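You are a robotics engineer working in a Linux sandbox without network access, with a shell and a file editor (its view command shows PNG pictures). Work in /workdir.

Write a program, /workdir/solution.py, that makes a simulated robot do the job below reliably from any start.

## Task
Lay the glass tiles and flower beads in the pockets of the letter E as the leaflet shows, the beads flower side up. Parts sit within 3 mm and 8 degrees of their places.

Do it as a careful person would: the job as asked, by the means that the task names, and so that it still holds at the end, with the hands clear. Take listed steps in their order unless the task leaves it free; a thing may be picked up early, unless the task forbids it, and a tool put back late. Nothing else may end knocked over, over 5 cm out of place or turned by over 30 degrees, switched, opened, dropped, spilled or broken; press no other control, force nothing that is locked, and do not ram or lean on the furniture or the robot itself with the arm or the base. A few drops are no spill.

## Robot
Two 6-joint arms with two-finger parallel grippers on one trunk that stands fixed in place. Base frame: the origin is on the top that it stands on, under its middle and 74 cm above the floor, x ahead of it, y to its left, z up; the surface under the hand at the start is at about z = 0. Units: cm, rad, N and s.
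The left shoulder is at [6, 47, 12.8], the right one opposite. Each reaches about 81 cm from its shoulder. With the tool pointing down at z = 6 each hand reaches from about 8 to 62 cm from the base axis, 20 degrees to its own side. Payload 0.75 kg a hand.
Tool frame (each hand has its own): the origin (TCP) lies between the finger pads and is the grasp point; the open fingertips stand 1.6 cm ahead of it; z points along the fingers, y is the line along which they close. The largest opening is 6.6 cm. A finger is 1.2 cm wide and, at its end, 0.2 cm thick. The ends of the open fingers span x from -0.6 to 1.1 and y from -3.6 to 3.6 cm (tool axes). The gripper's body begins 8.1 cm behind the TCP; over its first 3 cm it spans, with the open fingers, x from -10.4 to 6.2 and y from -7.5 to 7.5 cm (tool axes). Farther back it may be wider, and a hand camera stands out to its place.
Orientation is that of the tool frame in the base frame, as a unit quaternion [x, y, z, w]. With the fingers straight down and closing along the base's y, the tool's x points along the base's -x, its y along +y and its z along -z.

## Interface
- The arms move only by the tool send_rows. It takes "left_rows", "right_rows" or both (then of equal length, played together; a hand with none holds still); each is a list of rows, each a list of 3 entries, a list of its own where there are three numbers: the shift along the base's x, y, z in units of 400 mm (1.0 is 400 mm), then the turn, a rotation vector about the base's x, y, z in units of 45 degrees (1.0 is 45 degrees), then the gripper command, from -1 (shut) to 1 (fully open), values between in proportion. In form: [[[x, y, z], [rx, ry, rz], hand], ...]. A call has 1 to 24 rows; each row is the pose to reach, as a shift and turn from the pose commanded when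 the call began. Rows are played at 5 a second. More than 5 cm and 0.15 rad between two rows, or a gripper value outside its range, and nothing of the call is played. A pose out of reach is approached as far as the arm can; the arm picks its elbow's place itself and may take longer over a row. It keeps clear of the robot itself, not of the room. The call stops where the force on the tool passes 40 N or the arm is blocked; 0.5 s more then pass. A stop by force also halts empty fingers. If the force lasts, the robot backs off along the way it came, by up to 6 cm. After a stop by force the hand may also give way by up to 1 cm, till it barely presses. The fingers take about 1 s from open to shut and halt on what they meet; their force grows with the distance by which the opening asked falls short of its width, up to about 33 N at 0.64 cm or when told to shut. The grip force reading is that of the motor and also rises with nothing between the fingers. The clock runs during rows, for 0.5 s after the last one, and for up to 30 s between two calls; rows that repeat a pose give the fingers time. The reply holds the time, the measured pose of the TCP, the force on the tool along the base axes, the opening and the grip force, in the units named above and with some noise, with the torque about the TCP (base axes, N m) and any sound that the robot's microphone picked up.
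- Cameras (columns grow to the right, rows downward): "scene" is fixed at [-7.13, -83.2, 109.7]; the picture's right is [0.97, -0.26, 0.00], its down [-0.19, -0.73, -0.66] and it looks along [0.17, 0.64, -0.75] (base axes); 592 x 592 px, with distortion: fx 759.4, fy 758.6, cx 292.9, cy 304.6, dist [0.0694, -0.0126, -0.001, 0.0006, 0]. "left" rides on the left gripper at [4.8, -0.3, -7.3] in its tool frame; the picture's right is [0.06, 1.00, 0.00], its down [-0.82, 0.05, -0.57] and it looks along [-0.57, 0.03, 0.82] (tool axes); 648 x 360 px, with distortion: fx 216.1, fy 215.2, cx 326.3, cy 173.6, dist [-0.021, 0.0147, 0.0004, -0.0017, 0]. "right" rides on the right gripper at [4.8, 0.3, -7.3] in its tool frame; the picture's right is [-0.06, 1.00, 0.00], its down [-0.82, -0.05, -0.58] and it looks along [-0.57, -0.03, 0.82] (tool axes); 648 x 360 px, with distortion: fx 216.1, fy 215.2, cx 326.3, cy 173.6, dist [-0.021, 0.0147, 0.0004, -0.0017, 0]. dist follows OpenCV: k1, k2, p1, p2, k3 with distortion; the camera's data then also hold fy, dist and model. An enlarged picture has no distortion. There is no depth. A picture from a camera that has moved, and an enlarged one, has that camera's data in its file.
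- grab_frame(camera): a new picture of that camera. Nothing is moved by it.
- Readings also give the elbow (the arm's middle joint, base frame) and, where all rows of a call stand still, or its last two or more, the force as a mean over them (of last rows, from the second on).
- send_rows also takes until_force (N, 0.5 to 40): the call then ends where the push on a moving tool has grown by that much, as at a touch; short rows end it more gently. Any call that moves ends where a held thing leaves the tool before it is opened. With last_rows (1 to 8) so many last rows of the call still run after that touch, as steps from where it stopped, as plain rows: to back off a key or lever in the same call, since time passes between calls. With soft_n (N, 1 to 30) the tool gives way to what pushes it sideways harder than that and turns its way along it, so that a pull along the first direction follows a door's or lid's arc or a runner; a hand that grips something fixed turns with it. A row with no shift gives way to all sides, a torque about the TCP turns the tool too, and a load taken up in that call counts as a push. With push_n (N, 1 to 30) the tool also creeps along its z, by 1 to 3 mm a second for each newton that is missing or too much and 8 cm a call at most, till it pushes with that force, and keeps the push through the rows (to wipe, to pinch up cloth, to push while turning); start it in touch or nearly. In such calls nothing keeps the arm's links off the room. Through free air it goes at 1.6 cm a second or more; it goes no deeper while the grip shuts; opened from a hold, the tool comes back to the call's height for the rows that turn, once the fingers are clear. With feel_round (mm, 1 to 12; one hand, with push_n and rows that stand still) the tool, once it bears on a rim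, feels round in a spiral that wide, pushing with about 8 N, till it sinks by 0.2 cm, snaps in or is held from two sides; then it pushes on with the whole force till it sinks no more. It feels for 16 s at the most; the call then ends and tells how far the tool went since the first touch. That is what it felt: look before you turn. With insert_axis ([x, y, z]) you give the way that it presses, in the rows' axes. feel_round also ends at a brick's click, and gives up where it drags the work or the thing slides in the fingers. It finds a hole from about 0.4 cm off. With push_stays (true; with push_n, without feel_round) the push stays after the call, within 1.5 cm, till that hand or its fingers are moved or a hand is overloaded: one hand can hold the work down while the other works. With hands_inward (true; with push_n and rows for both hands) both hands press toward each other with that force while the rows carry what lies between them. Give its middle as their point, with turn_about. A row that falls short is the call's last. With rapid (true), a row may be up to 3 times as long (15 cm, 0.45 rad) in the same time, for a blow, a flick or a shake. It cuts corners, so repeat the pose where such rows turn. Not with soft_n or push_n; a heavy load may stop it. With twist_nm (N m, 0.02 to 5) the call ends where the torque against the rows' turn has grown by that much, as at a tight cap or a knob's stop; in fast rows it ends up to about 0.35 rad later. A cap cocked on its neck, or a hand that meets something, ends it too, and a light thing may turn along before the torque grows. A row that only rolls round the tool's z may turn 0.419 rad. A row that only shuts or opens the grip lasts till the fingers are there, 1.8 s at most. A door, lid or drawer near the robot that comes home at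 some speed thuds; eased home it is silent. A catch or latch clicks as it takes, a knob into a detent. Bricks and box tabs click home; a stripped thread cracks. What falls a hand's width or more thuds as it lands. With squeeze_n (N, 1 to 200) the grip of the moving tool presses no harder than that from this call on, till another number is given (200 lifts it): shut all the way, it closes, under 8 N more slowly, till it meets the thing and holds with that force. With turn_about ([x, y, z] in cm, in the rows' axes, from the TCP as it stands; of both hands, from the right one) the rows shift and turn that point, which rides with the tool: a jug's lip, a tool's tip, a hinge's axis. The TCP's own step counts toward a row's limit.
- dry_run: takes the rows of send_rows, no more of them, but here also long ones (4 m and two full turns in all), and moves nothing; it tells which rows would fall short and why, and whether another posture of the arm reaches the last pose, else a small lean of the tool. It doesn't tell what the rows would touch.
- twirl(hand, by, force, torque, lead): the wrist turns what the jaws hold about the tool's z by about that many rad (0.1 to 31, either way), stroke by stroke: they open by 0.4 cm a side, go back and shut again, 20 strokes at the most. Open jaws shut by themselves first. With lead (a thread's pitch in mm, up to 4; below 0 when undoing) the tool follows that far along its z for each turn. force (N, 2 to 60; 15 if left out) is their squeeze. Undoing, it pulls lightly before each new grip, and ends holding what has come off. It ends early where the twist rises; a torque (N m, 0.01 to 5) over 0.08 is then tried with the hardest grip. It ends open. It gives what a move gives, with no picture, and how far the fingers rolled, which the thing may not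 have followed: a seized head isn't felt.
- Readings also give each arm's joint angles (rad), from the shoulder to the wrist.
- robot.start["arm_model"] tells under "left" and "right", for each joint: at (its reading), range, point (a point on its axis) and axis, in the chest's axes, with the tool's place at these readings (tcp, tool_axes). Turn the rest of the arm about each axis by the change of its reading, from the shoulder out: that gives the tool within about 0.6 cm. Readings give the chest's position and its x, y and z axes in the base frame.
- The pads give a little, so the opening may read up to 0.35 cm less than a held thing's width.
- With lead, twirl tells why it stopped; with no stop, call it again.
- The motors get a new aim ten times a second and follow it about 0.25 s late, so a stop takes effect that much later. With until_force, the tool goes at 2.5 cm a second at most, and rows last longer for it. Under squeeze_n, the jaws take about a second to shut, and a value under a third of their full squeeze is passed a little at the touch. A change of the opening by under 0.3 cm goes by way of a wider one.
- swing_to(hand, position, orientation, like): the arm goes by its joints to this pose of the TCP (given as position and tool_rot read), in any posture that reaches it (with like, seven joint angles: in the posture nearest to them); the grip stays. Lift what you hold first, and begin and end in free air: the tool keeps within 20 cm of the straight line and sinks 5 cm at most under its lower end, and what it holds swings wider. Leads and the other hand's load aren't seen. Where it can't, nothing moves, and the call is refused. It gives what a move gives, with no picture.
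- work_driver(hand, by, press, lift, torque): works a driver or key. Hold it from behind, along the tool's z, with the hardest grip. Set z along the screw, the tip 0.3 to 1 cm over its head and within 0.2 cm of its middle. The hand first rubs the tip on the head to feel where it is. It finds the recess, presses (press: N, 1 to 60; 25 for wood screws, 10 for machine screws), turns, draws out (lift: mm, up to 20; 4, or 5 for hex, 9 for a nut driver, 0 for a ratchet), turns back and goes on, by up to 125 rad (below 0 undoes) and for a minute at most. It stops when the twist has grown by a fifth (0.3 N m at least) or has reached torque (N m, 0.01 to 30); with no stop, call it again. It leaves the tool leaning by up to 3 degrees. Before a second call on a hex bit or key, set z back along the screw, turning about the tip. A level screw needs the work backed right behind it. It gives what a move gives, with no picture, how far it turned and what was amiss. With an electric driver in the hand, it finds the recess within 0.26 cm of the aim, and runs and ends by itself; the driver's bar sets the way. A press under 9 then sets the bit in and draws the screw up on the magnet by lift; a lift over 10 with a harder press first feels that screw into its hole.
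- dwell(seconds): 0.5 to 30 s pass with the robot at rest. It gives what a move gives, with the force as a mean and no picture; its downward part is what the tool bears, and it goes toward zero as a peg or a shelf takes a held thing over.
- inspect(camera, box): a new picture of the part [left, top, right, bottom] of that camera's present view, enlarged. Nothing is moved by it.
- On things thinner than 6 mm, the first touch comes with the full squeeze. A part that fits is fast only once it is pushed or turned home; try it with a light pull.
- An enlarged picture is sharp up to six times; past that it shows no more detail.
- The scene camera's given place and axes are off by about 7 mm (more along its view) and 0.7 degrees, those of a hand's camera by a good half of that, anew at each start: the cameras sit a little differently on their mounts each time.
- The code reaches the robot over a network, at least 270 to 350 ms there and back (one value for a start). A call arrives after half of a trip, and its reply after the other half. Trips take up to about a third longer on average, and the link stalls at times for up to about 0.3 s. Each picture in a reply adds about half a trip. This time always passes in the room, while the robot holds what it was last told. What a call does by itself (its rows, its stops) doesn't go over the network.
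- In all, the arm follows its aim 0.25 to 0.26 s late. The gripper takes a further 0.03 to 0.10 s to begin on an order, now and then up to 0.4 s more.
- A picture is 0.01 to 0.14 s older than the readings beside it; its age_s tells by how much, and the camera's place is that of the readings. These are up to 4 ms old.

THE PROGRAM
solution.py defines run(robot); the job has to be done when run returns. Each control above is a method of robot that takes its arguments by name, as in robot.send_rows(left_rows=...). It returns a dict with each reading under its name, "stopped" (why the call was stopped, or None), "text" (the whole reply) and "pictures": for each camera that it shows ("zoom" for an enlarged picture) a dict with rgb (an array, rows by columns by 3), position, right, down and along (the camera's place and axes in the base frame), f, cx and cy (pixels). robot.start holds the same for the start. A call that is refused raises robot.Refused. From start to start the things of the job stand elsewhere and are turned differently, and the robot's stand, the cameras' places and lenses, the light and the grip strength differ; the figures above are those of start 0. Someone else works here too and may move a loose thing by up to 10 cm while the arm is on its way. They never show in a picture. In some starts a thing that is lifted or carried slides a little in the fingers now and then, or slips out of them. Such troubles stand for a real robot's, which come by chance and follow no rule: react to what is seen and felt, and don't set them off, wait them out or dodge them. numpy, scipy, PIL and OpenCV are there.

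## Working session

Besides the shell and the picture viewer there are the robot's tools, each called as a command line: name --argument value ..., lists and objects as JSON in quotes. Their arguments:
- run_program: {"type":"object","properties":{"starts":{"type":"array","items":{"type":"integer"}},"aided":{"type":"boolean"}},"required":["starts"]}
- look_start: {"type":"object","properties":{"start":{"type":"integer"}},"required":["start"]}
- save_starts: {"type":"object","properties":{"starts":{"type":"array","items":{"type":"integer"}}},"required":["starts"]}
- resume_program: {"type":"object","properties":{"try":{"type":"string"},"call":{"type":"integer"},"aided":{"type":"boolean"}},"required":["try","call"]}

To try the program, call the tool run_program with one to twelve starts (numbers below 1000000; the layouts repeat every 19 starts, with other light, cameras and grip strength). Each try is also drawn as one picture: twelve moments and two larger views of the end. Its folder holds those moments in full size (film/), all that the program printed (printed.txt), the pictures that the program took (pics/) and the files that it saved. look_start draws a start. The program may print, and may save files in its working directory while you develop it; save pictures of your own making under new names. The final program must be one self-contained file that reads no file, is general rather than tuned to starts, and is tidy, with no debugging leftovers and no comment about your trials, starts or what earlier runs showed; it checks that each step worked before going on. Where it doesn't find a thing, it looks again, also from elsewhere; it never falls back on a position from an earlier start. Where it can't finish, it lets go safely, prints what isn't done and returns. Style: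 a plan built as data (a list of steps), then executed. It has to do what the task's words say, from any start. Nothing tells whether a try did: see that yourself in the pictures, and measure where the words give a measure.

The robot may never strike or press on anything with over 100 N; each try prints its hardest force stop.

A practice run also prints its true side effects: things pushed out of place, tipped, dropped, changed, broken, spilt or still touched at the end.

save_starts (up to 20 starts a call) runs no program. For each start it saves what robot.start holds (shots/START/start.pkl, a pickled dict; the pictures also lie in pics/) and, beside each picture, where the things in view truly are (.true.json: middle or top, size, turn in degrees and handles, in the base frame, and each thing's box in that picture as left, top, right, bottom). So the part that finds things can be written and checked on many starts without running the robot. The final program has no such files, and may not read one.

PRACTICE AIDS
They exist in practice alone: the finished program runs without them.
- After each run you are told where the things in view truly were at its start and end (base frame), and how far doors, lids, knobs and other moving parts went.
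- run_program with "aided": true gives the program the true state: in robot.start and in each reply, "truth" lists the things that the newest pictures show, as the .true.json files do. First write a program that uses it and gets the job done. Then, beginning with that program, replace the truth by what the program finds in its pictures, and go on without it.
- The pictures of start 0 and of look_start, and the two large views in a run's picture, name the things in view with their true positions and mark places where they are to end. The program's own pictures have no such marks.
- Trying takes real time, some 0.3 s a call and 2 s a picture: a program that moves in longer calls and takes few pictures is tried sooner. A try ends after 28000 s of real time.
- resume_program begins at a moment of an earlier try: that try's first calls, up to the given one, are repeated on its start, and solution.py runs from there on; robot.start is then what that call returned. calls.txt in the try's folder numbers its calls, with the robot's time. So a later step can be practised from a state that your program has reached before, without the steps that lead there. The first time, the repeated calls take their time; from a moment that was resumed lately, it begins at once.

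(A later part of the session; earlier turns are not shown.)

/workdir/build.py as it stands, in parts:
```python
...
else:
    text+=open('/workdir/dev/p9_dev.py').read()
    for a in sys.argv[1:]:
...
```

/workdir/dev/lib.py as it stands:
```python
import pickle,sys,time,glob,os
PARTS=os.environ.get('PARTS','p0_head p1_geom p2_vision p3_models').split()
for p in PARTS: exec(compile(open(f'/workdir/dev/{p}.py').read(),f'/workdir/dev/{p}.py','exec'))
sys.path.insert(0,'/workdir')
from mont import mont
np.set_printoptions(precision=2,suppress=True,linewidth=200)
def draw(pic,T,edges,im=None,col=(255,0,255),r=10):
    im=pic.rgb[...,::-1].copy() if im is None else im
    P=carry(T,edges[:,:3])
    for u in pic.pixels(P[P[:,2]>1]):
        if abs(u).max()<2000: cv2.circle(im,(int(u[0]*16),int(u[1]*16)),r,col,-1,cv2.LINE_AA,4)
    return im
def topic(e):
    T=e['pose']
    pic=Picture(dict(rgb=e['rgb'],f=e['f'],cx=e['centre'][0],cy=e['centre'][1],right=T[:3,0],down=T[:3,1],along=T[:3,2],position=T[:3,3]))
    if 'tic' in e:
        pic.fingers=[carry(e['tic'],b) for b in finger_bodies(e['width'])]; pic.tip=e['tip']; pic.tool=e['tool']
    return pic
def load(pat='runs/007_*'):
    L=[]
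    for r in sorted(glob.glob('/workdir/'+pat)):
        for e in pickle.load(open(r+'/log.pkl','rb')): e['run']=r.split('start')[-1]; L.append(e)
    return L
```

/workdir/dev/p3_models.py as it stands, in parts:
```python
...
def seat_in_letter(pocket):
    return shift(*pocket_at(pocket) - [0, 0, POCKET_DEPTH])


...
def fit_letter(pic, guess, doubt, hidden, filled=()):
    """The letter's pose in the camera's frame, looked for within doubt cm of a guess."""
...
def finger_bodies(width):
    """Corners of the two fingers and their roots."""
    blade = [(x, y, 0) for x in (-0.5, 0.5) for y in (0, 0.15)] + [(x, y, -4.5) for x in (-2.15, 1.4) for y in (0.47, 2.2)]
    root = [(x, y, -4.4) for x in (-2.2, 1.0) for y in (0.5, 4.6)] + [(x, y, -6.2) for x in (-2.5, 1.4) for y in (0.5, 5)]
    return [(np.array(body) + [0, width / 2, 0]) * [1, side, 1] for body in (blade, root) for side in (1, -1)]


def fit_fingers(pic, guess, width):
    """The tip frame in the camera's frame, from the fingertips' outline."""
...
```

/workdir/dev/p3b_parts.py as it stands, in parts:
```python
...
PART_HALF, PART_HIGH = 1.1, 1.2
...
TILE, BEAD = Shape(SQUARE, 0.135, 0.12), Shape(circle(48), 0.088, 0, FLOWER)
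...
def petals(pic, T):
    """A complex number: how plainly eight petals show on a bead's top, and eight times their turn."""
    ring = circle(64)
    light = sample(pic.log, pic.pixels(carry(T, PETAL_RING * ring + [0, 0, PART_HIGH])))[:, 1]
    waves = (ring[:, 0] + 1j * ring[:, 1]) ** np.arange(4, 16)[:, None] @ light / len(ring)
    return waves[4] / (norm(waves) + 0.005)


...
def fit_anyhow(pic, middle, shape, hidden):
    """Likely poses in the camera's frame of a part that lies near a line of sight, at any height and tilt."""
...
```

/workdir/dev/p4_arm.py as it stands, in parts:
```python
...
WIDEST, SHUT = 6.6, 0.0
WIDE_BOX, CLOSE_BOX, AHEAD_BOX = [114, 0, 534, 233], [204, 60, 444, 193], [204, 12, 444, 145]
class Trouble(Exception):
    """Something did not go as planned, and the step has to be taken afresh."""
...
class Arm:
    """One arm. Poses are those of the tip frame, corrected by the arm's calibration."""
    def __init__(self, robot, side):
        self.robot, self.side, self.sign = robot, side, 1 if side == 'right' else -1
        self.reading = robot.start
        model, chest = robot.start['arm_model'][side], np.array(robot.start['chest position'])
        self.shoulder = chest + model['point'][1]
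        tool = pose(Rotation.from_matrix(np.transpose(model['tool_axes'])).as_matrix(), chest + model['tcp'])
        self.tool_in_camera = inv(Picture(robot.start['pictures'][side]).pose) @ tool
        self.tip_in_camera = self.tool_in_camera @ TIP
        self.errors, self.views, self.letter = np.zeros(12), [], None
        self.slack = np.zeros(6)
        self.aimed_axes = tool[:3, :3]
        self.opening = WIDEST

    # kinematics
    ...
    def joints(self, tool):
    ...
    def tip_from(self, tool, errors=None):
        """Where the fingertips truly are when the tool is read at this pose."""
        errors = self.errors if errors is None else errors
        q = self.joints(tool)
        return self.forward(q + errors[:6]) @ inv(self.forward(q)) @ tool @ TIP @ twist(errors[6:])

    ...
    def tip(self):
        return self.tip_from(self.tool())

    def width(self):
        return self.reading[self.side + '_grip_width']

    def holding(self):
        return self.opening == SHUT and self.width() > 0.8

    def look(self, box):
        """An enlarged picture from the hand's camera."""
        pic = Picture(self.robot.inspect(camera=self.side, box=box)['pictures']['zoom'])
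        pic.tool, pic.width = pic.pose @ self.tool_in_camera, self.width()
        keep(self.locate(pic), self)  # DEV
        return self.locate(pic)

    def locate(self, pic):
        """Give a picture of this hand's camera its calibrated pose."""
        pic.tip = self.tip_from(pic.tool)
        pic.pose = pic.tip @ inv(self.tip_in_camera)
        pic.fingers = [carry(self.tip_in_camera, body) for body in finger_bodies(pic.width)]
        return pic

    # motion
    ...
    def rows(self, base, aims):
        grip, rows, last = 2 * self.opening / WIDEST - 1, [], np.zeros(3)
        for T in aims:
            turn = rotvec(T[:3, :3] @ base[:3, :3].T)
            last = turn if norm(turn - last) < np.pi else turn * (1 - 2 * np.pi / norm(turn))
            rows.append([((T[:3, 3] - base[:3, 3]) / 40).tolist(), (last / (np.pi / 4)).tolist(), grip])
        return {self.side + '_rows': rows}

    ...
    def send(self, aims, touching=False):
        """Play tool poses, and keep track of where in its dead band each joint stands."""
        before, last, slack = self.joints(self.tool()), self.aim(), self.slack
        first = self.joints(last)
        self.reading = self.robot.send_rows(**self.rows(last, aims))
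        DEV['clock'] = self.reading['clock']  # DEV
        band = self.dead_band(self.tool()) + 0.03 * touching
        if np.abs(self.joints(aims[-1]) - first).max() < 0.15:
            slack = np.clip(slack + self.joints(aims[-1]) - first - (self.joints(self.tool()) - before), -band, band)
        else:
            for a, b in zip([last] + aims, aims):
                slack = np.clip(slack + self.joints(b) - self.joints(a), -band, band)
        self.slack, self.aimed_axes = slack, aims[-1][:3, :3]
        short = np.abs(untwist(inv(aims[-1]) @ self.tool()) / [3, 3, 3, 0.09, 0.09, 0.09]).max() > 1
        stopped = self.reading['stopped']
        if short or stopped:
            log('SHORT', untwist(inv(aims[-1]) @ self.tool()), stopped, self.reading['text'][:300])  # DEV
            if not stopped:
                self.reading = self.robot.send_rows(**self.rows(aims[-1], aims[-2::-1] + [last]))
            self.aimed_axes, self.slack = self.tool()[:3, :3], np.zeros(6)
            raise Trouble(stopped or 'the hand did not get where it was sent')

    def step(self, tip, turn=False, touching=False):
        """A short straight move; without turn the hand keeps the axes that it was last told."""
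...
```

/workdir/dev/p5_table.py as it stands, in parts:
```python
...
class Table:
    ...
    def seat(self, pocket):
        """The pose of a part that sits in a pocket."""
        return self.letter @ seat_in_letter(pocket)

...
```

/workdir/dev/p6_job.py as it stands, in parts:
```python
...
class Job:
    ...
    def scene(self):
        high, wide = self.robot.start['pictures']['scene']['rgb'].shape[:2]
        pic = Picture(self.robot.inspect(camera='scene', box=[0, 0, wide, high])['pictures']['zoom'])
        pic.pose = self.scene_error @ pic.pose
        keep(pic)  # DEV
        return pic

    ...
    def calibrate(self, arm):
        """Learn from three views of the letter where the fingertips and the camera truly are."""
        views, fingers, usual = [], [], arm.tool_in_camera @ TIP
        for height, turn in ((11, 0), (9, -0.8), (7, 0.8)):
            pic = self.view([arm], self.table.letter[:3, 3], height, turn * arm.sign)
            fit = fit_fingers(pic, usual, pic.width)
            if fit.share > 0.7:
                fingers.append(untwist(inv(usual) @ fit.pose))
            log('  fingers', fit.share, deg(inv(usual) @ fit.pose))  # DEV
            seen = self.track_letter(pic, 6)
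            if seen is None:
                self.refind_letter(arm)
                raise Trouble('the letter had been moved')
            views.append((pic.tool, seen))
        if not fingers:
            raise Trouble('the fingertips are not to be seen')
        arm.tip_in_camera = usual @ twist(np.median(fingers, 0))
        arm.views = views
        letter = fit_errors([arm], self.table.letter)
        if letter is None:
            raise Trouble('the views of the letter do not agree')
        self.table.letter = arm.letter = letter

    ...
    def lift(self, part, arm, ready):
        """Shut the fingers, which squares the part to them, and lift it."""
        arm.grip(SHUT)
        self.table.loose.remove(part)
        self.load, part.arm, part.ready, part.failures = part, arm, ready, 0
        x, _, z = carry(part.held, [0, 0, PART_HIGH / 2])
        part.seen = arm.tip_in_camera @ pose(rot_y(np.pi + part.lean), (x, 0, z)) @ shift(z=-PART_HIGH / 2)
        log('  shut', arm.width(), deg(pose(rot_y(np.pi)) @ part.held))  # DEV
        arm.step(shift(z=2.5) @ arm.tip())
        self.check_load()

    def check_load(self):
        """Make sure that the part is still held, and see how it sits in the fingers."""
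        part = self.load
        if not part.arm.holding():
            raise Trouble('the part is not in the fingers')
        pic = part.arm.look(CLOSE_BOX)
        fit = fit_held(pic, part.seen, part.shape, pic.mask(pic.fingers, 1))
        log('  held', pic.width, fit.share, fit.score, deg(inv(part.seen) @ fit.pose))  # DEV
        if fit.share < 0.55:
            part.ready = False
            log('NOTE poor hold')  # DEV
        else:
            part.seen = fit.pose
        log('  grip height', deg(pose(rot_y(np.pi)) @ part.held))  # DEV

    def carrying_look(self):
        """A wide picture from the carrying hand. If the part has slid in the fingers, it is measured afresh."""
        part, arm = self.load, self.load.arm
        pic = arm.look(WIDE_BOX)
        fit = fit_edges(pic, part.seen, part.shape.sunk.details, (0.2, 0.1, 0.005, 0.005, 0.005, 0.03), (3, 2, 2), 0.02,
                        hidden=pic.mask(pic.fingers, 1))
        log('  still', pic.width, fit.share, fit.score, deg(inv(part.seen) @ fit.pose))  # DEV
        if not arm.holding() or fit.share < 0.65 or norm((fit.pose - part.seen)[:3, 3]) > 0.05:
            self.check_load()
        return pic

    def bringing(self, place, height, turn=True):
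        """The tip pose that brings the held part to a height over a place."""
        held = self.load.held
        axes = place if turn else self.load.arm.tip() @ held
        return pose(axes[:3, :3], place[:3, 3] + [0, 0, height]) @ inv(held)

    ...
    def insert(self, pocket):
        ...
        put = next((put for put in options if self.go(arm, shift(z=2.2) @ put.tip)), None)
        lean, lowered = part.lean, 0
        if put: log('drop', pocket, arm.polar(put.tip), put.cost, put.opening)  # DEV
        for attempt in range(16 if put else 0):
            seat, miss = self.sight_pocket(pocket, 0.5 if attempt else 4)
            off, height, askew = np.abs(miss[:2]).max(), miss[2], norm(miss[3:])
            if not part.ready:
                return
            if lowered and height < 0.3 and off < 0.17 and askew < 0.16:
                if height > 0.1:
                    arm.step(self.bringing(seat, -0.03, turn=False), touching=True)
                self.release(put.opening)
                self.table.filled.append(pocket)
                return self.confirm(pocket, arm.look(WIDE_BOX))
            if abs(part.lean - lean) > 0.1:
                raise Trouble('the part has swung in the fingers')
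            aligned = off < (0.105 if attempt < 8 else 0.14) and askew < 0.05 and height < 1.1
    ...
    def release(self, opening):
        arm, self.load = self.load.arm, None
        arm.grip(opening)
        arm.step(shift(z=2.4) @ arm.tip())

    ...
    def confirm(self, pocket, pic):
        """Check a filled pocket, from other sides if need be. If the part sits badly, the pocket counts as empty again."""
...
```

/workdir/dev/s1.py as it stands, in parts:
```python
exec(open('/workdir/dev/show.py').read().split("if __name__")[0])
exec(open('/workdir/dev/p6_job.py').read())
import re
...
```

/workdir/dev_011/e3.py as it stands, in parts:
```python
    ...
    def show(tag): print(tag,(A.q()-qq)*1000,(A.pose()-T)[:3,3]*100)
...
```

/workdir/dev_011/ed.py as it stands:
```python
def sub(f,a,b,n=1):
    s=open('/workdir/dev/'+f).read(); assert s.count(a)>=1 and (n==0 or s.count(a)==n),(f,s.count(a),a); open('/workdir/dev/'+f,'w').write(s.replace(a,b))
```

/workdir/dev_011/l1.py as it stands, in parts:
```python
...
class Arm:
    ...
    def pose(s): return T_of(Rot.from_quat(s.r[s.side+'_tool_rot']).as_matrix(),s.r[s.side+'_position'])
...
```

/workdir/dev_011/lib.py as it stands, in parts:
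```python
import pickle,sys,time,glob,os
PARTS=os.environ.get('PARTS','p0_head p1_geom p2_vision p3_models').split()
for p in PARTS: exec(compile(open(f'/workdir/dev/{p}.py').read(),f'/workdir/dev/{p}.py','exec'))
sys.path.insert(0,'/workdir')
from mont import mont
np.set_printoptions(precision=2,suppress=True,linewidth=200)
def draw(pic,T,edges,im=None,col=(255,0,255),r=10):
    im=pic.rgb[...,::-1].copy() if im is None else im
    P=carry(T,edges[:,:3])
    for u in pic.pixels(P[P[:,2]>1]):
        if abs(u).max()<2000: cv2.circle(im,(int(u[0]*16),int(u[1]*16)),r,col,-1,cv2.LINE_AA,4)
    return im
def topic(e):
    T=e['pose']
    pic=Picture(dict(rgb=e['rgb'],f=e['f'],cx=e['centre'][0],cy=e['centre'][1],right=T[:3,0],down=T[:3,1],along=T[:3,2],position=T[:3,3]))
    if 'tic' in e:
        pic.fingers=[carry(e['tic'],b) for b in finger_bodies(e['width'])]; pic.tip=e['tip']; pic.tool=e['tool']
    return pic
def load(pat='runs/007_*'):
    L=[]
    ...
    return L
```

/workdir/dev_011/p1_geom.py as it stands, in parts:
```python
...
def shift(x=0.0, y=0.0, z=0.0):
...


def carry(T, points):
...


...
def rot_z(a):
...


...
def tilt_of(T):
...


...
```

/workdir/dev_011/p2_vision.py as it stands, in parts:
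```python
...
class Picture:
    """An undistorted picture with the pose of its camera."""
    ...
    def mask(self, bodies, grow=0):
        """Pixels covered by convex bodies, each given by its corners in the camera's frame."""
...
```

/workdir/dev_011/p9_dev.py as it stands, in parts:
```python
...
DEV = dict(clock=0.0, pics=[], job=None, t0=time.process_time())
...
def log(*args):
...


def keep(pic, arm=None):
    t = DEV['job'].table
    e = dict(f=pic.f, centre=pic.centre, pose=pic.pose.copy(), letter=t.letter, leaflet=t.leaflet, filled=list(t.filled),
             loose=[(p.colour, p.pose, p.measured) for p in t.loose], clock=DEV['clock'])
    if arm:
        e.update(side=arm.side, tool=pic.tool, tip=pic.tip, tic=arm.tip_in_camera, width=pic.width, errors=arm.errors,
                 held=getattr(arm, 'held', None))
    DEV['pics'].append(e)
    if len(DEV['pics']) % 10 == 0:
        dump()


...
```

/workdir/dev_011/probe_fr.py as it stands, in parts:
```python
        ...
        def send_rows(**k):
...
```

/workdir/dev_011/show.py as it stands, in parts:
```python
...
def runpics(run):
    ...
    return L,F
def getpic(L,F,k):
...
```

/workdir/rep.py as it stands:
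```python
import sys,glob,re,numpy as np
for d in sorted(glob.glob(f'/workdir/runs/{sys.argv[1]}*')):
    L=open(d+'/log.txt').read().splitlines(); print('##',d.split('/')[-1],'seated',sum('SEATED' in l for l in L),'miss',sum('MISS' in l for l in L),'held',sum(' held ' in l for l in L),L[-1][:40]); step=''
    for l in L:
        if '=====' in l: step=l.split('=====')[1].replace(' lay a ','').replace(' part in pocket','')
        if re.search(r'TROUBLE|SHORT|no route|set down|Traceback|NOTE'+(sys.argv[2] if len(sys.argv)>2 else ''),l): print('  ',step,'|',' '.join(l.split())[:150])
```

View /workdir/pics/v.png

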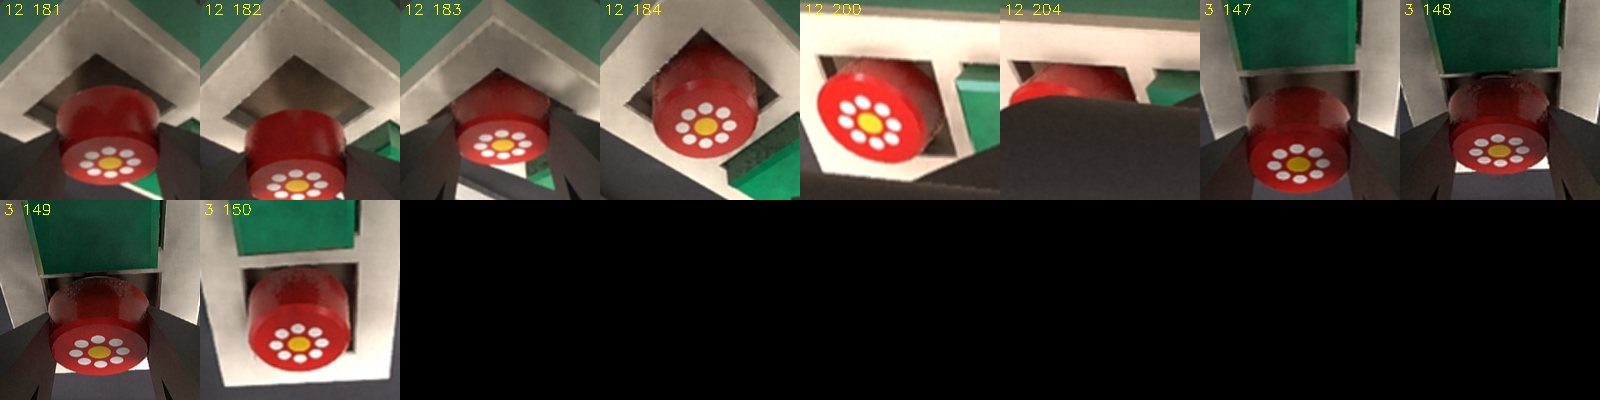

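```bash
cd /workdir && ls runs/011_start3/film; cat runs/011_start3/printed.txt | head; cat > dev/s4.py <<'EOF'
exec(open('/workdir/dev/show.py').read().split("if __name__")[0])
L,F=runpics('011_start3'); e,pic=getpic(L,F,150)
f=fit_letter(pic,inv(pic.pose)@e['letter'],0.5,pic.mask(pic.fingers,3),e['filled']); seat=f.pose@seat_in_letter((0,3)); hid=pic.mask(pic.fingers,2)
t=time.time(); fits=sorted(fit_anyhow(pic,seat@shift(z=0.6),BEAD,hid),key=lambda f:-f.score); print(time.time()-t)
for g in fits[:5]: T=inv(seat)@g.pose; print(g[1:],carry(T,[0,0,0.6]),np.degrees(tilt_of(T)),abs(petals(pic,g.pose)))
EOF
python3 dev/s4.py
```

```text
00_0s.png
01_26s.png
02_63s.png
03_84s.png
04_126s.png
05_159s.png
06_223s.png
07_280s.png
08_389s.png
09_484s.png
10_630s.png
11_682s.png
0.35576820373535156
(83, np.float64(0.83), np.float64(0.7327353959732557)) [ 0.04 -0.08  0.67] 10.645161306385013 0.8893099552473106
(63, np.float64(0.6428571428571429), np.float64(0.5306532715474613)) [-0.4   0.01  1.21] 12.805811920815312 0.7232289560814552
(70, np.float64(0.6194690265486725), np.float64(0.5115300551088247)) [-1.26 -0.01  1.95] 12.125300223242858 0.10240653437530729
(72, np.float64(0.6371681415929203), np.float64(0.5084726278521354)) [-0.76 -0.06  1.4 ] 11.089096048167418 0.20589404053271862
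(59, np.float64(0.5566037735849056), np.float64(0.48748796730222216)) [-0.57 -0.01  1.24] 12.77991194377948 0.2593554006339291
```

```bash
cd /workdir && python3 - <<'EOF'
exec(open('dev/ed.py').read())
sub('p6_job.py',"if lowered and height < 0.3 and off < 0.17 and askew < 0.16:","if lowered and height + PART_HALF * norm(miss[3:5]) < 0.32 and off < 0.17:")
sub('p4_arm.py','''    def width(self):
        return self.reading[self.side + '_grip_width']

''','')
sub('p4_arm.py','self.width() > 0.8','self.width > 0.8')
sub('p4_arm.py','''        pic = Picture(self.robot.inspect(camera=self.side, box=box)['pictures']['zoom'])
        pic.tool, pic.width = pic.pose @ self.tool_in_camera, self.width()
        keep(self.locate(pic), self)  # DEV
        return self.locate(pic)

    def locate(self, pic):
        """Give a picture of this hand's camera its calibrated pose."""
        pic.tip = self.tip_from(pic.tool)
        pic.pose = pic.tip @ inv(self.tip_in_camera)
        pic.fingers = [carry(self.tip_in_camera, body) for body in finger_bodies(pic.width)]
        return pic
''','''        reply = self.robot.inspect(camera=self.side, box=box)
        pic, self.width = Picture(reply['pictures']['zoom']), reply.get(self.side + '_grip_width', self.width)
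        pic.tool = pic.pose @ self.tool_in_camera
        pic.pose = self.tip_from(pic.tool) @ inv(self.tip_in_camera)
        pic.fingers = [carry(self.tip_in_camera, body) for body in finger_bodies(self.width)]
        keep(pic, self, reply)  # DEV
        return pic
''')
sub('p4_arm.py','"""An enlarged picture from the hand\'s camera."""','"""An enlarged picture from the hand\'s camera, with its calibrated pose."""')
sub('p4_arm.py','        self.opening = WIDEST\n','        self.opening = self.width = WIDEST\n')
sub('p4_arm.py','''        first = self.joints(last)
        self.reading = self.robot.send_rows(**self.rows(last, aims))
''','''        first, loaded = self.joints(last), self.holding() and self.width < 2.6
        self.reading = self.robot.send_rows(**self.rows(last, aims))
        self.width = self.reading[self.side + '_grip_width']
''')
sub('p4_arm.py','''            raise Trouble(stopped or 'the hand did not get where it was sent')''','''            raise Trouble(stopped or 'the hand did not get where it was sent')
        if loaded and not self.holding():
            raise Trouble('the part has slipped out')''')
s=open('dev/p6_job.py').read()
s=s.replace('fit_fingers(pic, usual, pic.width)','fit_fingers(pic, usual, arm.width)').replace("log('  shut', arm.width()","log('  shut', arm.width").replace("log('  held', pic.width","log('  held', part.arm.width").replace("log('  still', pic.width","log('  still', arm.width")
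s=s.replace("        keep(pic)  # DEV","        keep(pic)  # DEV")
open('dev/p6_job.py','w').write(s)
sub('p9_dev.py','def keep(pic, arm=None):','def keep(pic, arm=None, reply={}):')
sub('p9_dev.py','''tool=pic.tool, tip=pic.tip, tic=arm.tip_in_camera, width=pic.width, errors=arm.errors,
                 held=getattr(arm, 'held', None))''','''tool=pic.tool, tip=pic.pose @ arm.tip_in_camera, tic=arm.tip_in_camera, width=arm.width, errors=arm.errors,
                 seen=DEV['job'].load.seen if DEV['job'].load else None, truth=reply.get('truth'))
        if len(DEV['pics']) == 3: log('reply keys', list(reply))''')
EOF
cat > dev/inject.py <<'EOF'
# practice only: let parts fall or hang on the rim
rng = np.random.default_rng(int(abs(time.time() * 1000)) % 2 ** 31)
INJ = dict(done=set(), mode=None)
_insert, _send, _sight = Job.insert, Arm.send, Job.sight_pocket
def let_fall(arm):
    for g in (2 * 3.0 / 6.6 - 1, -1):
        arm.reading = arm.robot.send_rows(**{arm.side + '_rows': [[[0, 0, 0], [0, 0, 0], g]] * 2})
    arm.width = arm.reading[arm.side + '_grip_width']
    log('NOTE INJECT', INJ['mode'], arm.tip()[:3, 3], arm.width); INJ['mode'] = None
def insert(self, pocket):
    if pocket not in INJ['done']:
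        INJ['done'].add(pocket); INJ['mode'] = rng.choice(MODES)
    return _insert(self, pocket)
def send(self, aims, touching=False):
    if INJ['mode'] == 'transit' and len(aims) > 4:
        _send(self, aims[:rng.integers(2, len(aims))], touching); let_fall(self); raise Trouble('injected slip')
    return _send(self, aims, touching)
def sight(self, pocket, doubt):
    seat, miss = _sight(self, pocket, doubt); arm = self.load.arm if self.load else None
    if INJ['mode'] == 'over':
        a = rng.uniform(0, 6.3); arm.step(self.bringing(seat @ shift(*rng.uniform(0, 1.5) * rot_z(a)[:2, 0]), 2.0)); let_fall(arm); raise Trouble('injected slip')
    if INJ['mode'] == 'rim' and miss[2] < 1.1:
        a = rng.uniform(0, 6.3); arm.step(self.bringing(seat @ shift(*rng.uniform(0.2, 0.45) * rot_z(a)[:2, 0]), 0.6, turn=False))
        log('NOTE INJECT rim'); INJ['mode'] = None
        self.release(2.9); self.table.filled.append(pocket); self.confirm(pocket, arm.look(WIDE_BOX)); raise Trouble('injection passed the check')
    return seat, miss
MODES = ['transit', 'over', 'rim', 'rim']
Job.insert, Arm.send, Job.sight_pocket = insert, send, sight
EOF
python3 build.py
```

```text
1647 lines
```

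run_program --starts '[0,12,2,6]'

```text
start 0: the program ran to its end; ended at 659 s after 551 calls; force stops 0; side effects: none; picture: runs/014_start0/film.png
truly, at the start (base frame, cm): pocketed ee letter middle [34.9, 6.2, 1.3], turned 92.0 degrees; glass tile middle [49.9, 27.9, 0.6], turned -94.0 degrees; glass tile middle [7.4, 11.8, 0.6], turned 34.0 degrees; glass tile middle [5.3, 30.1, 0.6], turned -34.0 degrees; flower bead middle [40.0, 40.0, 0.6], turned 62.0 degrees; glass tile middle [11.7, 19.4, 0.6], turned -35.0 degrees; glass tile middle [18.7, 10.9, 0.6], turned 106.0 degrees; flower bead middle [41.6, 24.4, 0.6], turned 133.0 degrees; glass tile middle [43.0, -7.3, 0.6], turned -26.0 degrees; glass tile middle [6.0, -14.5, 0.6], turned -180.0 degrees; flower bead middle [9.1, -25.4, 0.6], turned -110.0 degrees; glass tile middle [41.3, -25.3, 0.6], turned 72.0 degrees; glass tile middle [32.6, -34.5, 0.6], turned 47.0 degrees; glass tile middle [43.9, -12.6, 0.6], turned -72.0 degrees; glass tile middle [17.6, 2.8, 0.6], turned 50.0 degrees; glass tile middle [35.8, -23.3, 1.0], turned -179.0 degrees
truly, at the end (base frame, cm): pocketed ee letter middle [36.8, 6.5, 1.3], turned 88.0 degrees; glass tile middle [45.8, 7.7, 2.7], turned -92.0 degrees; glass tile middle [39.6, 1.9, 2.7], turned -2.0 degrees; glass tile middle [45.6, 1.8, 2.7], turned -92.0 degrees; flower bead middle [45.8, 10.8, 2.7], turned 0.0 degrees; glass tile middle [42.6, 1.8, 2.7], turned -2.0 degrees; glass tile middle [27.7, 5.3, 2.7], turned 88.0 degrees; flower bead middle [36.9, 11.1, 2.7], turned 43.0 degrees; glass tile middle [36.7, 5.0, 2.7], turned -1.0 degrees; glass tile middle [36.8, 8.0, 2.7], turned 178.0 degrees; flower bead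 middle [36.6, 1.9, 2.7], turned 174.0 degrees; glass tile middle [33.7, 2.1, 2.7], turned 88.0 degrees; glass tile middle [30.7, 2.2, 2.7], turned -1.0 degrees; glass tile middle [27.9, 8.3, 2.7], turned -2.0 degrees; glass tile middle [45.7, 4.8, 2.7], turned -2.0 degrees; glass tile middle [27.6, 2.3, 2.7], turned -92.0 degrees

start 12: the program ran to its end; ended at 781 s after 622 calls; force stops 0; side effects: none; picture: runs/014_start12/film.png
truly, at the start (base frame, cm): pocketed ee letter middle [35.7, 0.7, 1.3], turned -87.0 degrees; glass tile middle [11.0, 5.2, 0.6], turned 80.0 degrees; glass tile middle [16.0, 27.9, 0.6], turned 100.0 degrees; glass tile middle [27.8, 19.0, 1.0], turned 73.0 degrees; flower bead middle [30.8, 14.1, 1.0], turned 144.0 degrees; glass tile middle [44.4, 20.2, 0.6], turned -23.0 degrees; glass tile middle [13.7, 15.7, 0.6], turned 84.0 degrees; flower bead middle [36.0, 34.6, 0.6], turned 7.0 degrees; glass tile middle [46.1, 34.0, 0.6], turned -145.0 degrees; glass tile middle [40.9, -18.8, 1.0], turned 174.0 degrees; flower bead middle [21.1, -7.2, 0.6], turned 165.0 degrees; glass tile middle [25.0, -32.9, 0.6], turned 52.0 degrees; glass tile middle [10.8, -14.6, 0.6], turned 65.0 degrees; glass tile middle [28.3, -16.2, 1.0], turned 133.0 degrees; glass tile middle [50.9, -17.6, 0.6], turned -1.0 degrees; glass tile middle [19.8, -19.8, 0.6], turned 77.0 degrees
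truly, at the end (base frame, cm): pocketed ee letter middle [36.6, -2.1, 1.3], turned -85.0 degrees; glass tile middle [27.8, -4.4, 2.7], turned 95.0 degrees; glass tile middle [39.3, 2.6, 2.7], turned 95.0 degrees; glass tile middle [45.2, 3.1, 2.7], turned 4.0 degrees; flower bead middle [46.0, -5.9, 2.7], turned 140.0 degrees; glass tile middle [42.2, 2.9, 2.7], turned -85.0 degrees; glass tile middle [45.5, 0.2, 2.7], turned 95.0 degrees; flower bead middle [36.2, 2.4, 2.7], turned 50.0 degrees; glass tile middle [30.3, 1.9, 2.7], turned 95.0 degrees; glass tile middle [45.7, -3.0, 2.7], turned -175.0 degrees; flower bead middle [37.0, -6.7, 2.7], turned -175.0 degrees; glass tile middle [27.5, -1.4, 2.7], turned 95.0 degrees; glass tile middle [36.5, -0.6, 2.7], turned 95.0 degrees; glass tile middle [36.7, -3.7, 2.7], turned -176.0 degrees; glass tile middle [33.2, 2.0, 2.7], turned -85.0 degrees; glass tile middle [27.2, 1.6, 2.7], turned 95.0 degrees

start 2: the program ran to its end; ended at 1607 s after 1279 calls; force stops 4, the hardest at 53 N; side effects: none; picture: runs/014_start2/film.png
truly, at the start (base frame, cm): pocketed ee letter middle [40.6, 0.4, 1.3], turned -81.0 degrees; glass tile middle [23.3, -1.8, 0.6], turned -124.0 degrees; glass tile middle [9.3, 8.6, 0.6], turned 140.0 degrees; glass tile middle [50.1, -14.5, 0.6], turned 130.0 degrees; flower bead middle [17.7, -1.6, 0.6], turned 78.0 degrees; glass tile middle [30.3, 36.0, 0.6], turned 47.0 degrees; glass tile middle [19.6, 21.7, 0.6], turned -19.0 degrees; flower bead middle [47.5, 27.1, 0.6], turned 114.0 degrees; glass tile middle [15.9, 31.3, 0.6], turned -146.0 degrees; glass tile middle [43.6, -36.7, 0.6], turned 75.0 degrees; flower bead middle [32.0, -12.9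, 1.0], turned 147.0 degrees; glass tile middle [46.5, -19.6, 0.6], turned 1.0 degrees; glass tile middle [36.9, -13.4, 1.0], turned -9.0 degrees; glass tile middle [18.6, -17.6, 0.6], turned 115.0 degrees; glass tile middle [16.0, -30.4, 0.6], turned -77.0 degrees; glass tile middle [11.0, -26.2, 0.6], turned -42.0 degrees
truly, at the end (base frame, cm): pocketed ee letter middle [41.1, 2.1, 1.3], turned -84.0 degrees; glass tile middle [49.6, 7.4, 2.7], turned -174.0 degrees; glass tile middle [49.8, 4.4, 2.7], turned -175.0 degrees; glass tile middle [41.1, 0.6, 2.7], turned 96.0 degrees; flower bead middle [50.4, -1.6, 2.7], turned 50.0 degrees; glass tile middle [40.9, 3.6, 2.7], turned 5.0 degrees; glass tile middle [43.5, 6.9, 2.7], turned -84.0 degrees; flower bead middle [40.5, 6.6, 2.7], turned 140.0 degrees; glass tile middle [46.5, 7.2, 2.7], turned -84.0 degrees; glass tile middle [32.3, -0.3, 2.7], turned -174.0 degrees; flower bead middle [41.5, -2.4, 2.7], turned -175.0 degrees; glass tile middle [31.9, 2.7, 2.7], turned 96.0 degrees; glass tile middle [34.7, 6.0, 2.7], turned 95.0 degrees; glass tile middle [50.1, 1.5, 2.7], turned 5.0 degrees; glass tile middle [37.6, 6.2, 2.7], turned -174.0 degrees; glass tile middle [31.6, 5.6, 2.7], turned 5.0 degrees
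Could not lay a red part in pocket (6, 3): stopped in row 2 (right hand): the force on the tool passed its limit at 52 N (the readings are from after the stop); the commanded pose is now the measured one.

start 6: the program ran to its end; ended at 654 s after 523 calls; force stops 0; side effects: none; picture: runs/014_start6/film.png
truly, at the start (base frame, cm): pocketed ee letter middle [24.6, -10.4, 1.3], turned -90.0 degrees; glass tile middle [9.3, -4.6, 0.6], turned 37.0 degrees; glass tile middle [33.0, 8.4, 1.0], turned 145.0 degrees; glass tile middle [22.0, 26.1, 0.6], turned -146.0 degrees; flower bead middle [36.8, 14.5, 1.0], turned -112.0 degrees; glass tile middle [40.4, 4.1, 0.6], turned 106.0 degrees; glass tile middle [29.0, 25.0, 0.6], turned -87.0 degrees; flower bead middle [14.6, 1.8, 0.6], turned -57.0 degrees; glass tile middle [13.5, 17.2, 0.6], turned 94.0 degrees; glass tile middle [15.2, -36.0, 0.6], turned -39.0 degrees; flower bead middle [40.6, -38.0, 0.6], turned 172.0 degrees; glass tile middle [6.6, -10.4, 0.6], turned -43.0 degrees; glass tile middle [48.1, -32.8, 0.6], turned 49.0 degrees; glass tile middle [22.6, -44.9, 0.6], turned 34.0 degrees; glass tile middle [5.2, -17.5, 0.6], turned -120.0 degrees; glass tile middle [27.4, -28.8, 1.0], turned 153.0 degrees
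truly, at the end (base frame, cm): pocketed ee letter middle [31.4, -9.2, 1.3], turned -90.0 degrees; glass tile middle [40.4, -4.8, 2.7], turned -180.0 degrees; glass tile middle [28.3, -4.7, 2.7], turned 90.0 degrees; glass tile middle [22.3, -4.7, 2.7], turned -180.0 degrees; flower bead middle [22.4, -13.7, 2.7], turned -134.0 degrees; glass tile middle [31.4, -7.7, 2.7], turned 91.0 degrees; glass tile middle [22.4, -7.7, 2.7], turned -179.0 degrees; flower bead middle [31.3, -4.7, 2.7], turned -135.0 degrees; glass tile middle [25.4, -4.7, 2.7], turned -179.0 degrees; glass tile middle [40.5, -10.7, 2.7], turned 0.0 degrees; flower bead middle [31.4, -13.8, 2.7], turned -90.0 degrees; glass tile middle [40.5, -7.7, 2.7], turned 1.0 degrees; glass tile middle [37.4, -4.7, 2.7], turned 90.0 degrees; glass tile middle [22.5, -10.8, 2.7], turned 90.0 degrees; glass tile middle [34.5, -4.7, 2.7], turned -89.0 degrees; glass tile middle [31.5, -10.8, 2.7], turned -180.0 degrees
```

```bash
cd /workdir && python3 rep.py 014 | cut -c1-170 | awk '!/NOTE search/' | head -120; grep -h "reply keys" runs/014_start0/log.txt | cut -c1-400
```

```text
## 014_start0 seated 34 miss 101 held 22  659.0 p206 cpu 27.60
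   red (6, 3) | 515.2 p159 NOTE unconfirmed (6, 3)
## 014_start12 seated 35 miss 101 held 17  781.0 p220 cpu 34.80
    calibrate the left hand | 24.0 p5 TROUBLE the letter had been moved
   yellow (4, 0) | 356.7 p102 NOTE second descent
   blue (3, 3) | 519.6 p149 NOTE unconfirmed (3, 3)
   red (6, 3) | 566.0 p161 TROUBLE the part is not where it was
   white (1, 0) | 629.6 p181 NOTE second descent
   white (5, 0) | 711.7 p204 TROUBLE the part is not where it was
## 014_start2 seated 91 miss 159 held 39 1606.5 p435 cpu 77.84
    calibrate the right hand | 37.6 p7 TROUBLE the letter had been moved
   green (0, 2) | 147.3 p53 TROUBLE the part does not go into its pocket
   green (0, 2) | 149.2 p53 SHORT [ 3.69 -0.14 0.14 -0.01 0.01 0.04] None clock: 149.2
   green (0, 2) | 149.2 p53 set down [16. 12. 0.] 3.44 [36.43 -1.28 0.61 -1.69 0.79] 0.17
   green (0, 2) | 160.9 p55 NOTE poor hold
   red (6, 3) | 621.8 p192 NOTE second descent
   red (6, 3) | 632.4 p194 NOTE second descent
   red (6, 3) | 632.4 p194 TROUBLE the fingers do not get round the part
   red (6, 3) | 645.5 p197 NOTE second descent
   red (6, 3) | 654.8 p199 NOTE second descent
   red (6, 3) | 654.8 p199 TROUBLE the fingers do not get round the part
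   red (6, 3) | 770.1 p224 NOTE poor hold
   red (6, 3) | 770.1 p224 set down [ 28. -15. 0.] 0.08 [39.05 0.97 0.63 -0.08 0. ] 0.00
   red (6, 3) | 775.3 p226 NOTE poor hold
   red (6, 3) | 798.6 p228 SHORT [-0.65 -0.02 -2.4 -0. -0.06 -0.01] stopped in row 2 (right hand): the force on the tool passed its limit at 53 N (the readings are fr
   red (6, 3) | 798.6 p228 TROUBLE stopped in row 2 (right hand): the force on the tool passed its limit at 53 N (the readings are from after the stop); the commanded
   red (6, 3) | 810.1 p229 SHORT [-0.68 -0.11 -2.25 0.01 -0.06 0. ] stopped in row 2 (right hand): the force on the tool passed its limit at 53 N (the readings are fr
   red (6, 3) | 810.1 p229 TROUBLE stopped in row 2 (right hand): the force on the tool passed its limit at 53 N (the readings are from after the stop); the commanded
   red (6, 3) | 919.9 p252 SHORT [-0.78 -0.14 -2.24 0.01 -0.05 -0. ] stopped in row 2 (right hand): the force on the tool passed its limit at 50 N (the readings are f
   red (6, 3) | 919.9 p252 TROUBLE stopped in row 2 (right hand): the force on the tool passed its limit at 50 N (the readings are from after the stop); the commanded
   red (6, 3) | 1027.8 p276 SHORT [-0.72 0.02 -2.16 0. -0.05 -0.01] stopped in row 2 (right hand): the force on the tool passed its limit at 52 N (the readings are fr
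   red (6, 3) | 1027.8 p276 TROUBLE stopped in row 2 (right hand): the force on the tool passed its limit at 52 N (the readings are from after the stop); the commande
   white (3, 1) | 1088.9 p294 NOTE second descent
   white (3, 1) | 1097.0 p296 NOTE second descent
   white (3, 1) | 1097.0 p296 TROUBLE the fingers do not get round the part
   white (5, 0) | 1161.0 p312 NOTE second descent
    check all the pockets | 1362.4 p368 SHORT [ 1.47 0.53 3.16 -0.01 0.04 -0.01] None clock: 1362.4
    check all the pockets | 1362.4 p368 TROUBLE the hand did not get where it was sent
    check all the pockets | 1401.2 p376 TROUBLE the letter had been moved
    check all the pockets | 1451.6 p391 TROUBLE the letter had been moved
    check all the pockets | 1507.3 p412 TROUBLE the part has swung in the fingers
    check all the pockets | 1549.4 p423 NOTE poor hold
    check all the pockets | 1549.4 p423 set down [ 28. -18. 0.] 0.08 [36.38 0.92 0.53 -0.03 0.1 ] 0.00
    check all the pockets | 1555.2 p425 NOTE poor hold
## 014_start6 seated 36 miss 81 held 18  654.2 p185 cpu 26.87
    calibrate the left hand | 19.6 p4 TROUBLE the views of the letter do not agree
    calibrate the right hand | 41.8 p9 TROUBLE the letter had been moved
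   yellow (2, 0) | 289.6 p83 NOTE unconfirmed (2, 0)
   red (6, 3) | 501.1 p146 TROUBLE the part has swung in the fingers
   white (3, 1) | 576.9 p164 NOTE second descent
  15.8 p2 reply keys ['stopped', 'text', '1.52 times; it has an f, cx and cy of its own', 'pictures']
```

```bash
cd /workdir && cat > drift.py <<'EOF'
import sys,glob,pickle,numpy as np
for d in sorted(glob.glob(f'/workdir/runs/{sys.argv[1]}*')):
    L=pickle.load(open(d+'/log.pkl','rb')); out=[]; last=None; n=-1
    for k,e in enumerate(L):
        if e['letter'] is None or len(e['filled'])==n: continue
        n=len(e['filled']); T=e['letter']; v=np.array([T[0,3],T[1,3],np.degrees(np.arctan2(-T[0,1],T[1,1]))])
        if n>0: out.append('%d:%s %.1f,%.1f,%.0f'%(n,e.get('side','s')[0],*v))
    print(d[-8:],' | '.join(out))
EOF
python3 drift.py 014; python3 push.py 014 | cut -c1-150
```

```text
4_start0 1:r 34.6,6.1,92 | 2:r 35.0,6.3,92 | 3:l 35.1,6.5,92 | 4:l 35.2,6.3,92 | 5:l 35.1,6.3,92 | 6:l 35.2,6.4,92 | 7:r 35.3,6.3,92 | 8:l 35.3,6.3,92 | 9:l 35.9,6.1,93 | 10:r 35.8,6.0,93 | 11:l 35.9,6.7,91 | 12:l 36.0,6.7,91 | 13:l 36.0,6.7,91 | 14:r 36.3,6.7,89 | 15:r 36.3,6.8,89 | 16:l 36.3,6.7,89
_start12 1:l 37.3,-2.1,-84 | 2:r 37.2,-2.1,-84 | 3:r 37.3,-2.1,-84 | 4:r 37.3,-2.2,-84 | 5:r 37.3,-2.2,-84 | 6:l 37.3,-2.0,-84 | 7:l 37.3,-2.1,-84 | 8:r 37.6,-2.2,-84 | 9:r 37.5,-2.3,-84 | 10:l 37.4,-2.3,-84 | 11:r 37.4,-2.2,-84 | 12:r 37.4,-2.3,-84 | 13:l 37.3,-2.1,-85 | 14:l 37.2,-2.1,-85 | 15:r 37.3,-2.1,-85 | 16:l 37.2,-2.2,-85
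4_start2 1:l 40.8,0.2,-81 | 2:l 39.2,0.4,-82 | 3:r 39.3,0.4,-82 | 4:r 39.5,0.6,-82 | 5:r 39.7,0.8,-83 | 6:l 39.7,0.7,-83 | 7:l 39.7,0.8,-83 | 8:r 39.6,0.7,-83 | 9:r 39.9,1.0,-84 | 10:l 40.2,1.2,-84 | 11:r 40.3,0.4,-84 | 12:r 40.3,0.4,-84 | 13:l 41.1,2.0,-85 | 14:l 41.1,2.0,-85 | 15:l 41.2,2.0,-85 | 16:r 40.9,2.0,-84
4_start6 1:r 30.7,-8.8,-89 | 2:r 30.8,-8.8,-89 | 3:r 30.9,-8.8,-88 | 4:l 30.4,-10.2,-92 | 5:r 31.1,-8.7,-88 | 6:r 31.0,-8.9,-88 | 7:r 31.0,-8.9,-88 | 8:l 30.7,-10.2,-92 | 9:l 30.9,-10.4,-92 | 10:r 31.2,-8.9,-89 | 11:r 31.3,-9.0,-89 | 12:r 31.3,-9.0,-89 | 13:l 31.1,-10.2,-92 | 14:r 31.5,-8.8,-88 | 15:l 31.2,-10.2,-92 | 16:l 31.1,-10.3,-92
78 pushes; fails:
4_start0 green (0, 0) p14 [-0.69 -0.9  10.71] [ 1.71 -0.81  3.88  0.07  0.22  0.04]
4_start0 white (1, 0) p173 [ 0.53 -0.88  5.91] [ 0.4   1.24  4.13 -0.12 -0.41  0.07]
4_start0 white (1, 0) p176 [0.36 0.93 8.89] [ 0.6   0.95  3.71 -0.24 -0.65  0.24]
4_start0 white (3, 1) p187 [0.53 0.03 5.65] [ 2.4  -0.36  6.12  0.6   0.78  0.07]
_start12 green (6, 0) p60 [0.46 0.84 8.37] [ 0.58  0.78  3.2  -0.03  0.66 -0.15]
4_start2 green (0, 2) p41 [1.08 0.24 9.33] [ 1.14  0.08  9.36 -0.6  -2.41 -0.33]
4_start2 green (0, 2) p43 [1.14 0.08 9.36] [ 1.24 -0.26  9.38 -0.45 -2.36 -0.49]
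4_start2 green (0, 2) p47 [ 1.36 -0.33  9.33] [ 1.5  -0.22  9.35 -0.58 -2.39 -0.37]
4_start2 yellow (6, 1) p147 [-0.36 -0.63  7.74] [ 0.85 -0.89  3.56  0.42  0.5   0.1 ]
4_start2 yellow (6, 1) p148 [ 0.85 -0.89  3.56] [ 1.03 -1.    3.52  0.22  0.29  0.22]
4_start2 blue (3, 0) p162 [-0.77  0.94  5.4 ] [ 1.36 -1.15  3.95  0.52  0.24 -0.03]
4_start2 white (5, 0) p321 [ 1.02 -1.02  9.71] [ 1.36 -1.89  4.67 -0.06  0.24 -0.26]
4_start2 white (5, 0) p324 [0.77 0.38 7.33] [ 0.56  0.08  3.08  0.16  0.5  -0.19]
4_start2 all the pockets p423 [ 0.78 -0.73  9.36] [ 1.52 -1.92  5.02 -0.29 -0.76 -0.22]
4_start6 red (6, 3) p146 [-0.11  0.29  8.96] [-1.84 -0.04  2.29 -0.58 11.68  0.57]
height ok [-0.25 -0.02  0.75  1.91  2.65] lat [0.58 0.86 1.84]
turn 67 lat [1.1  1.68 2.3  2.69 3.56] z [10.12 12.11 14.62 17.37 24.68]
down 98 lat [1.19 1.71 2.31 2.93 4.11] z [ 0.84  4.74  7.88 11.52 22.96]
fix 135 lat [ 0.92  1.25  1.65  2.34 11.41] z [ 4.39  5.71  7.96 10.26 23.46]
```

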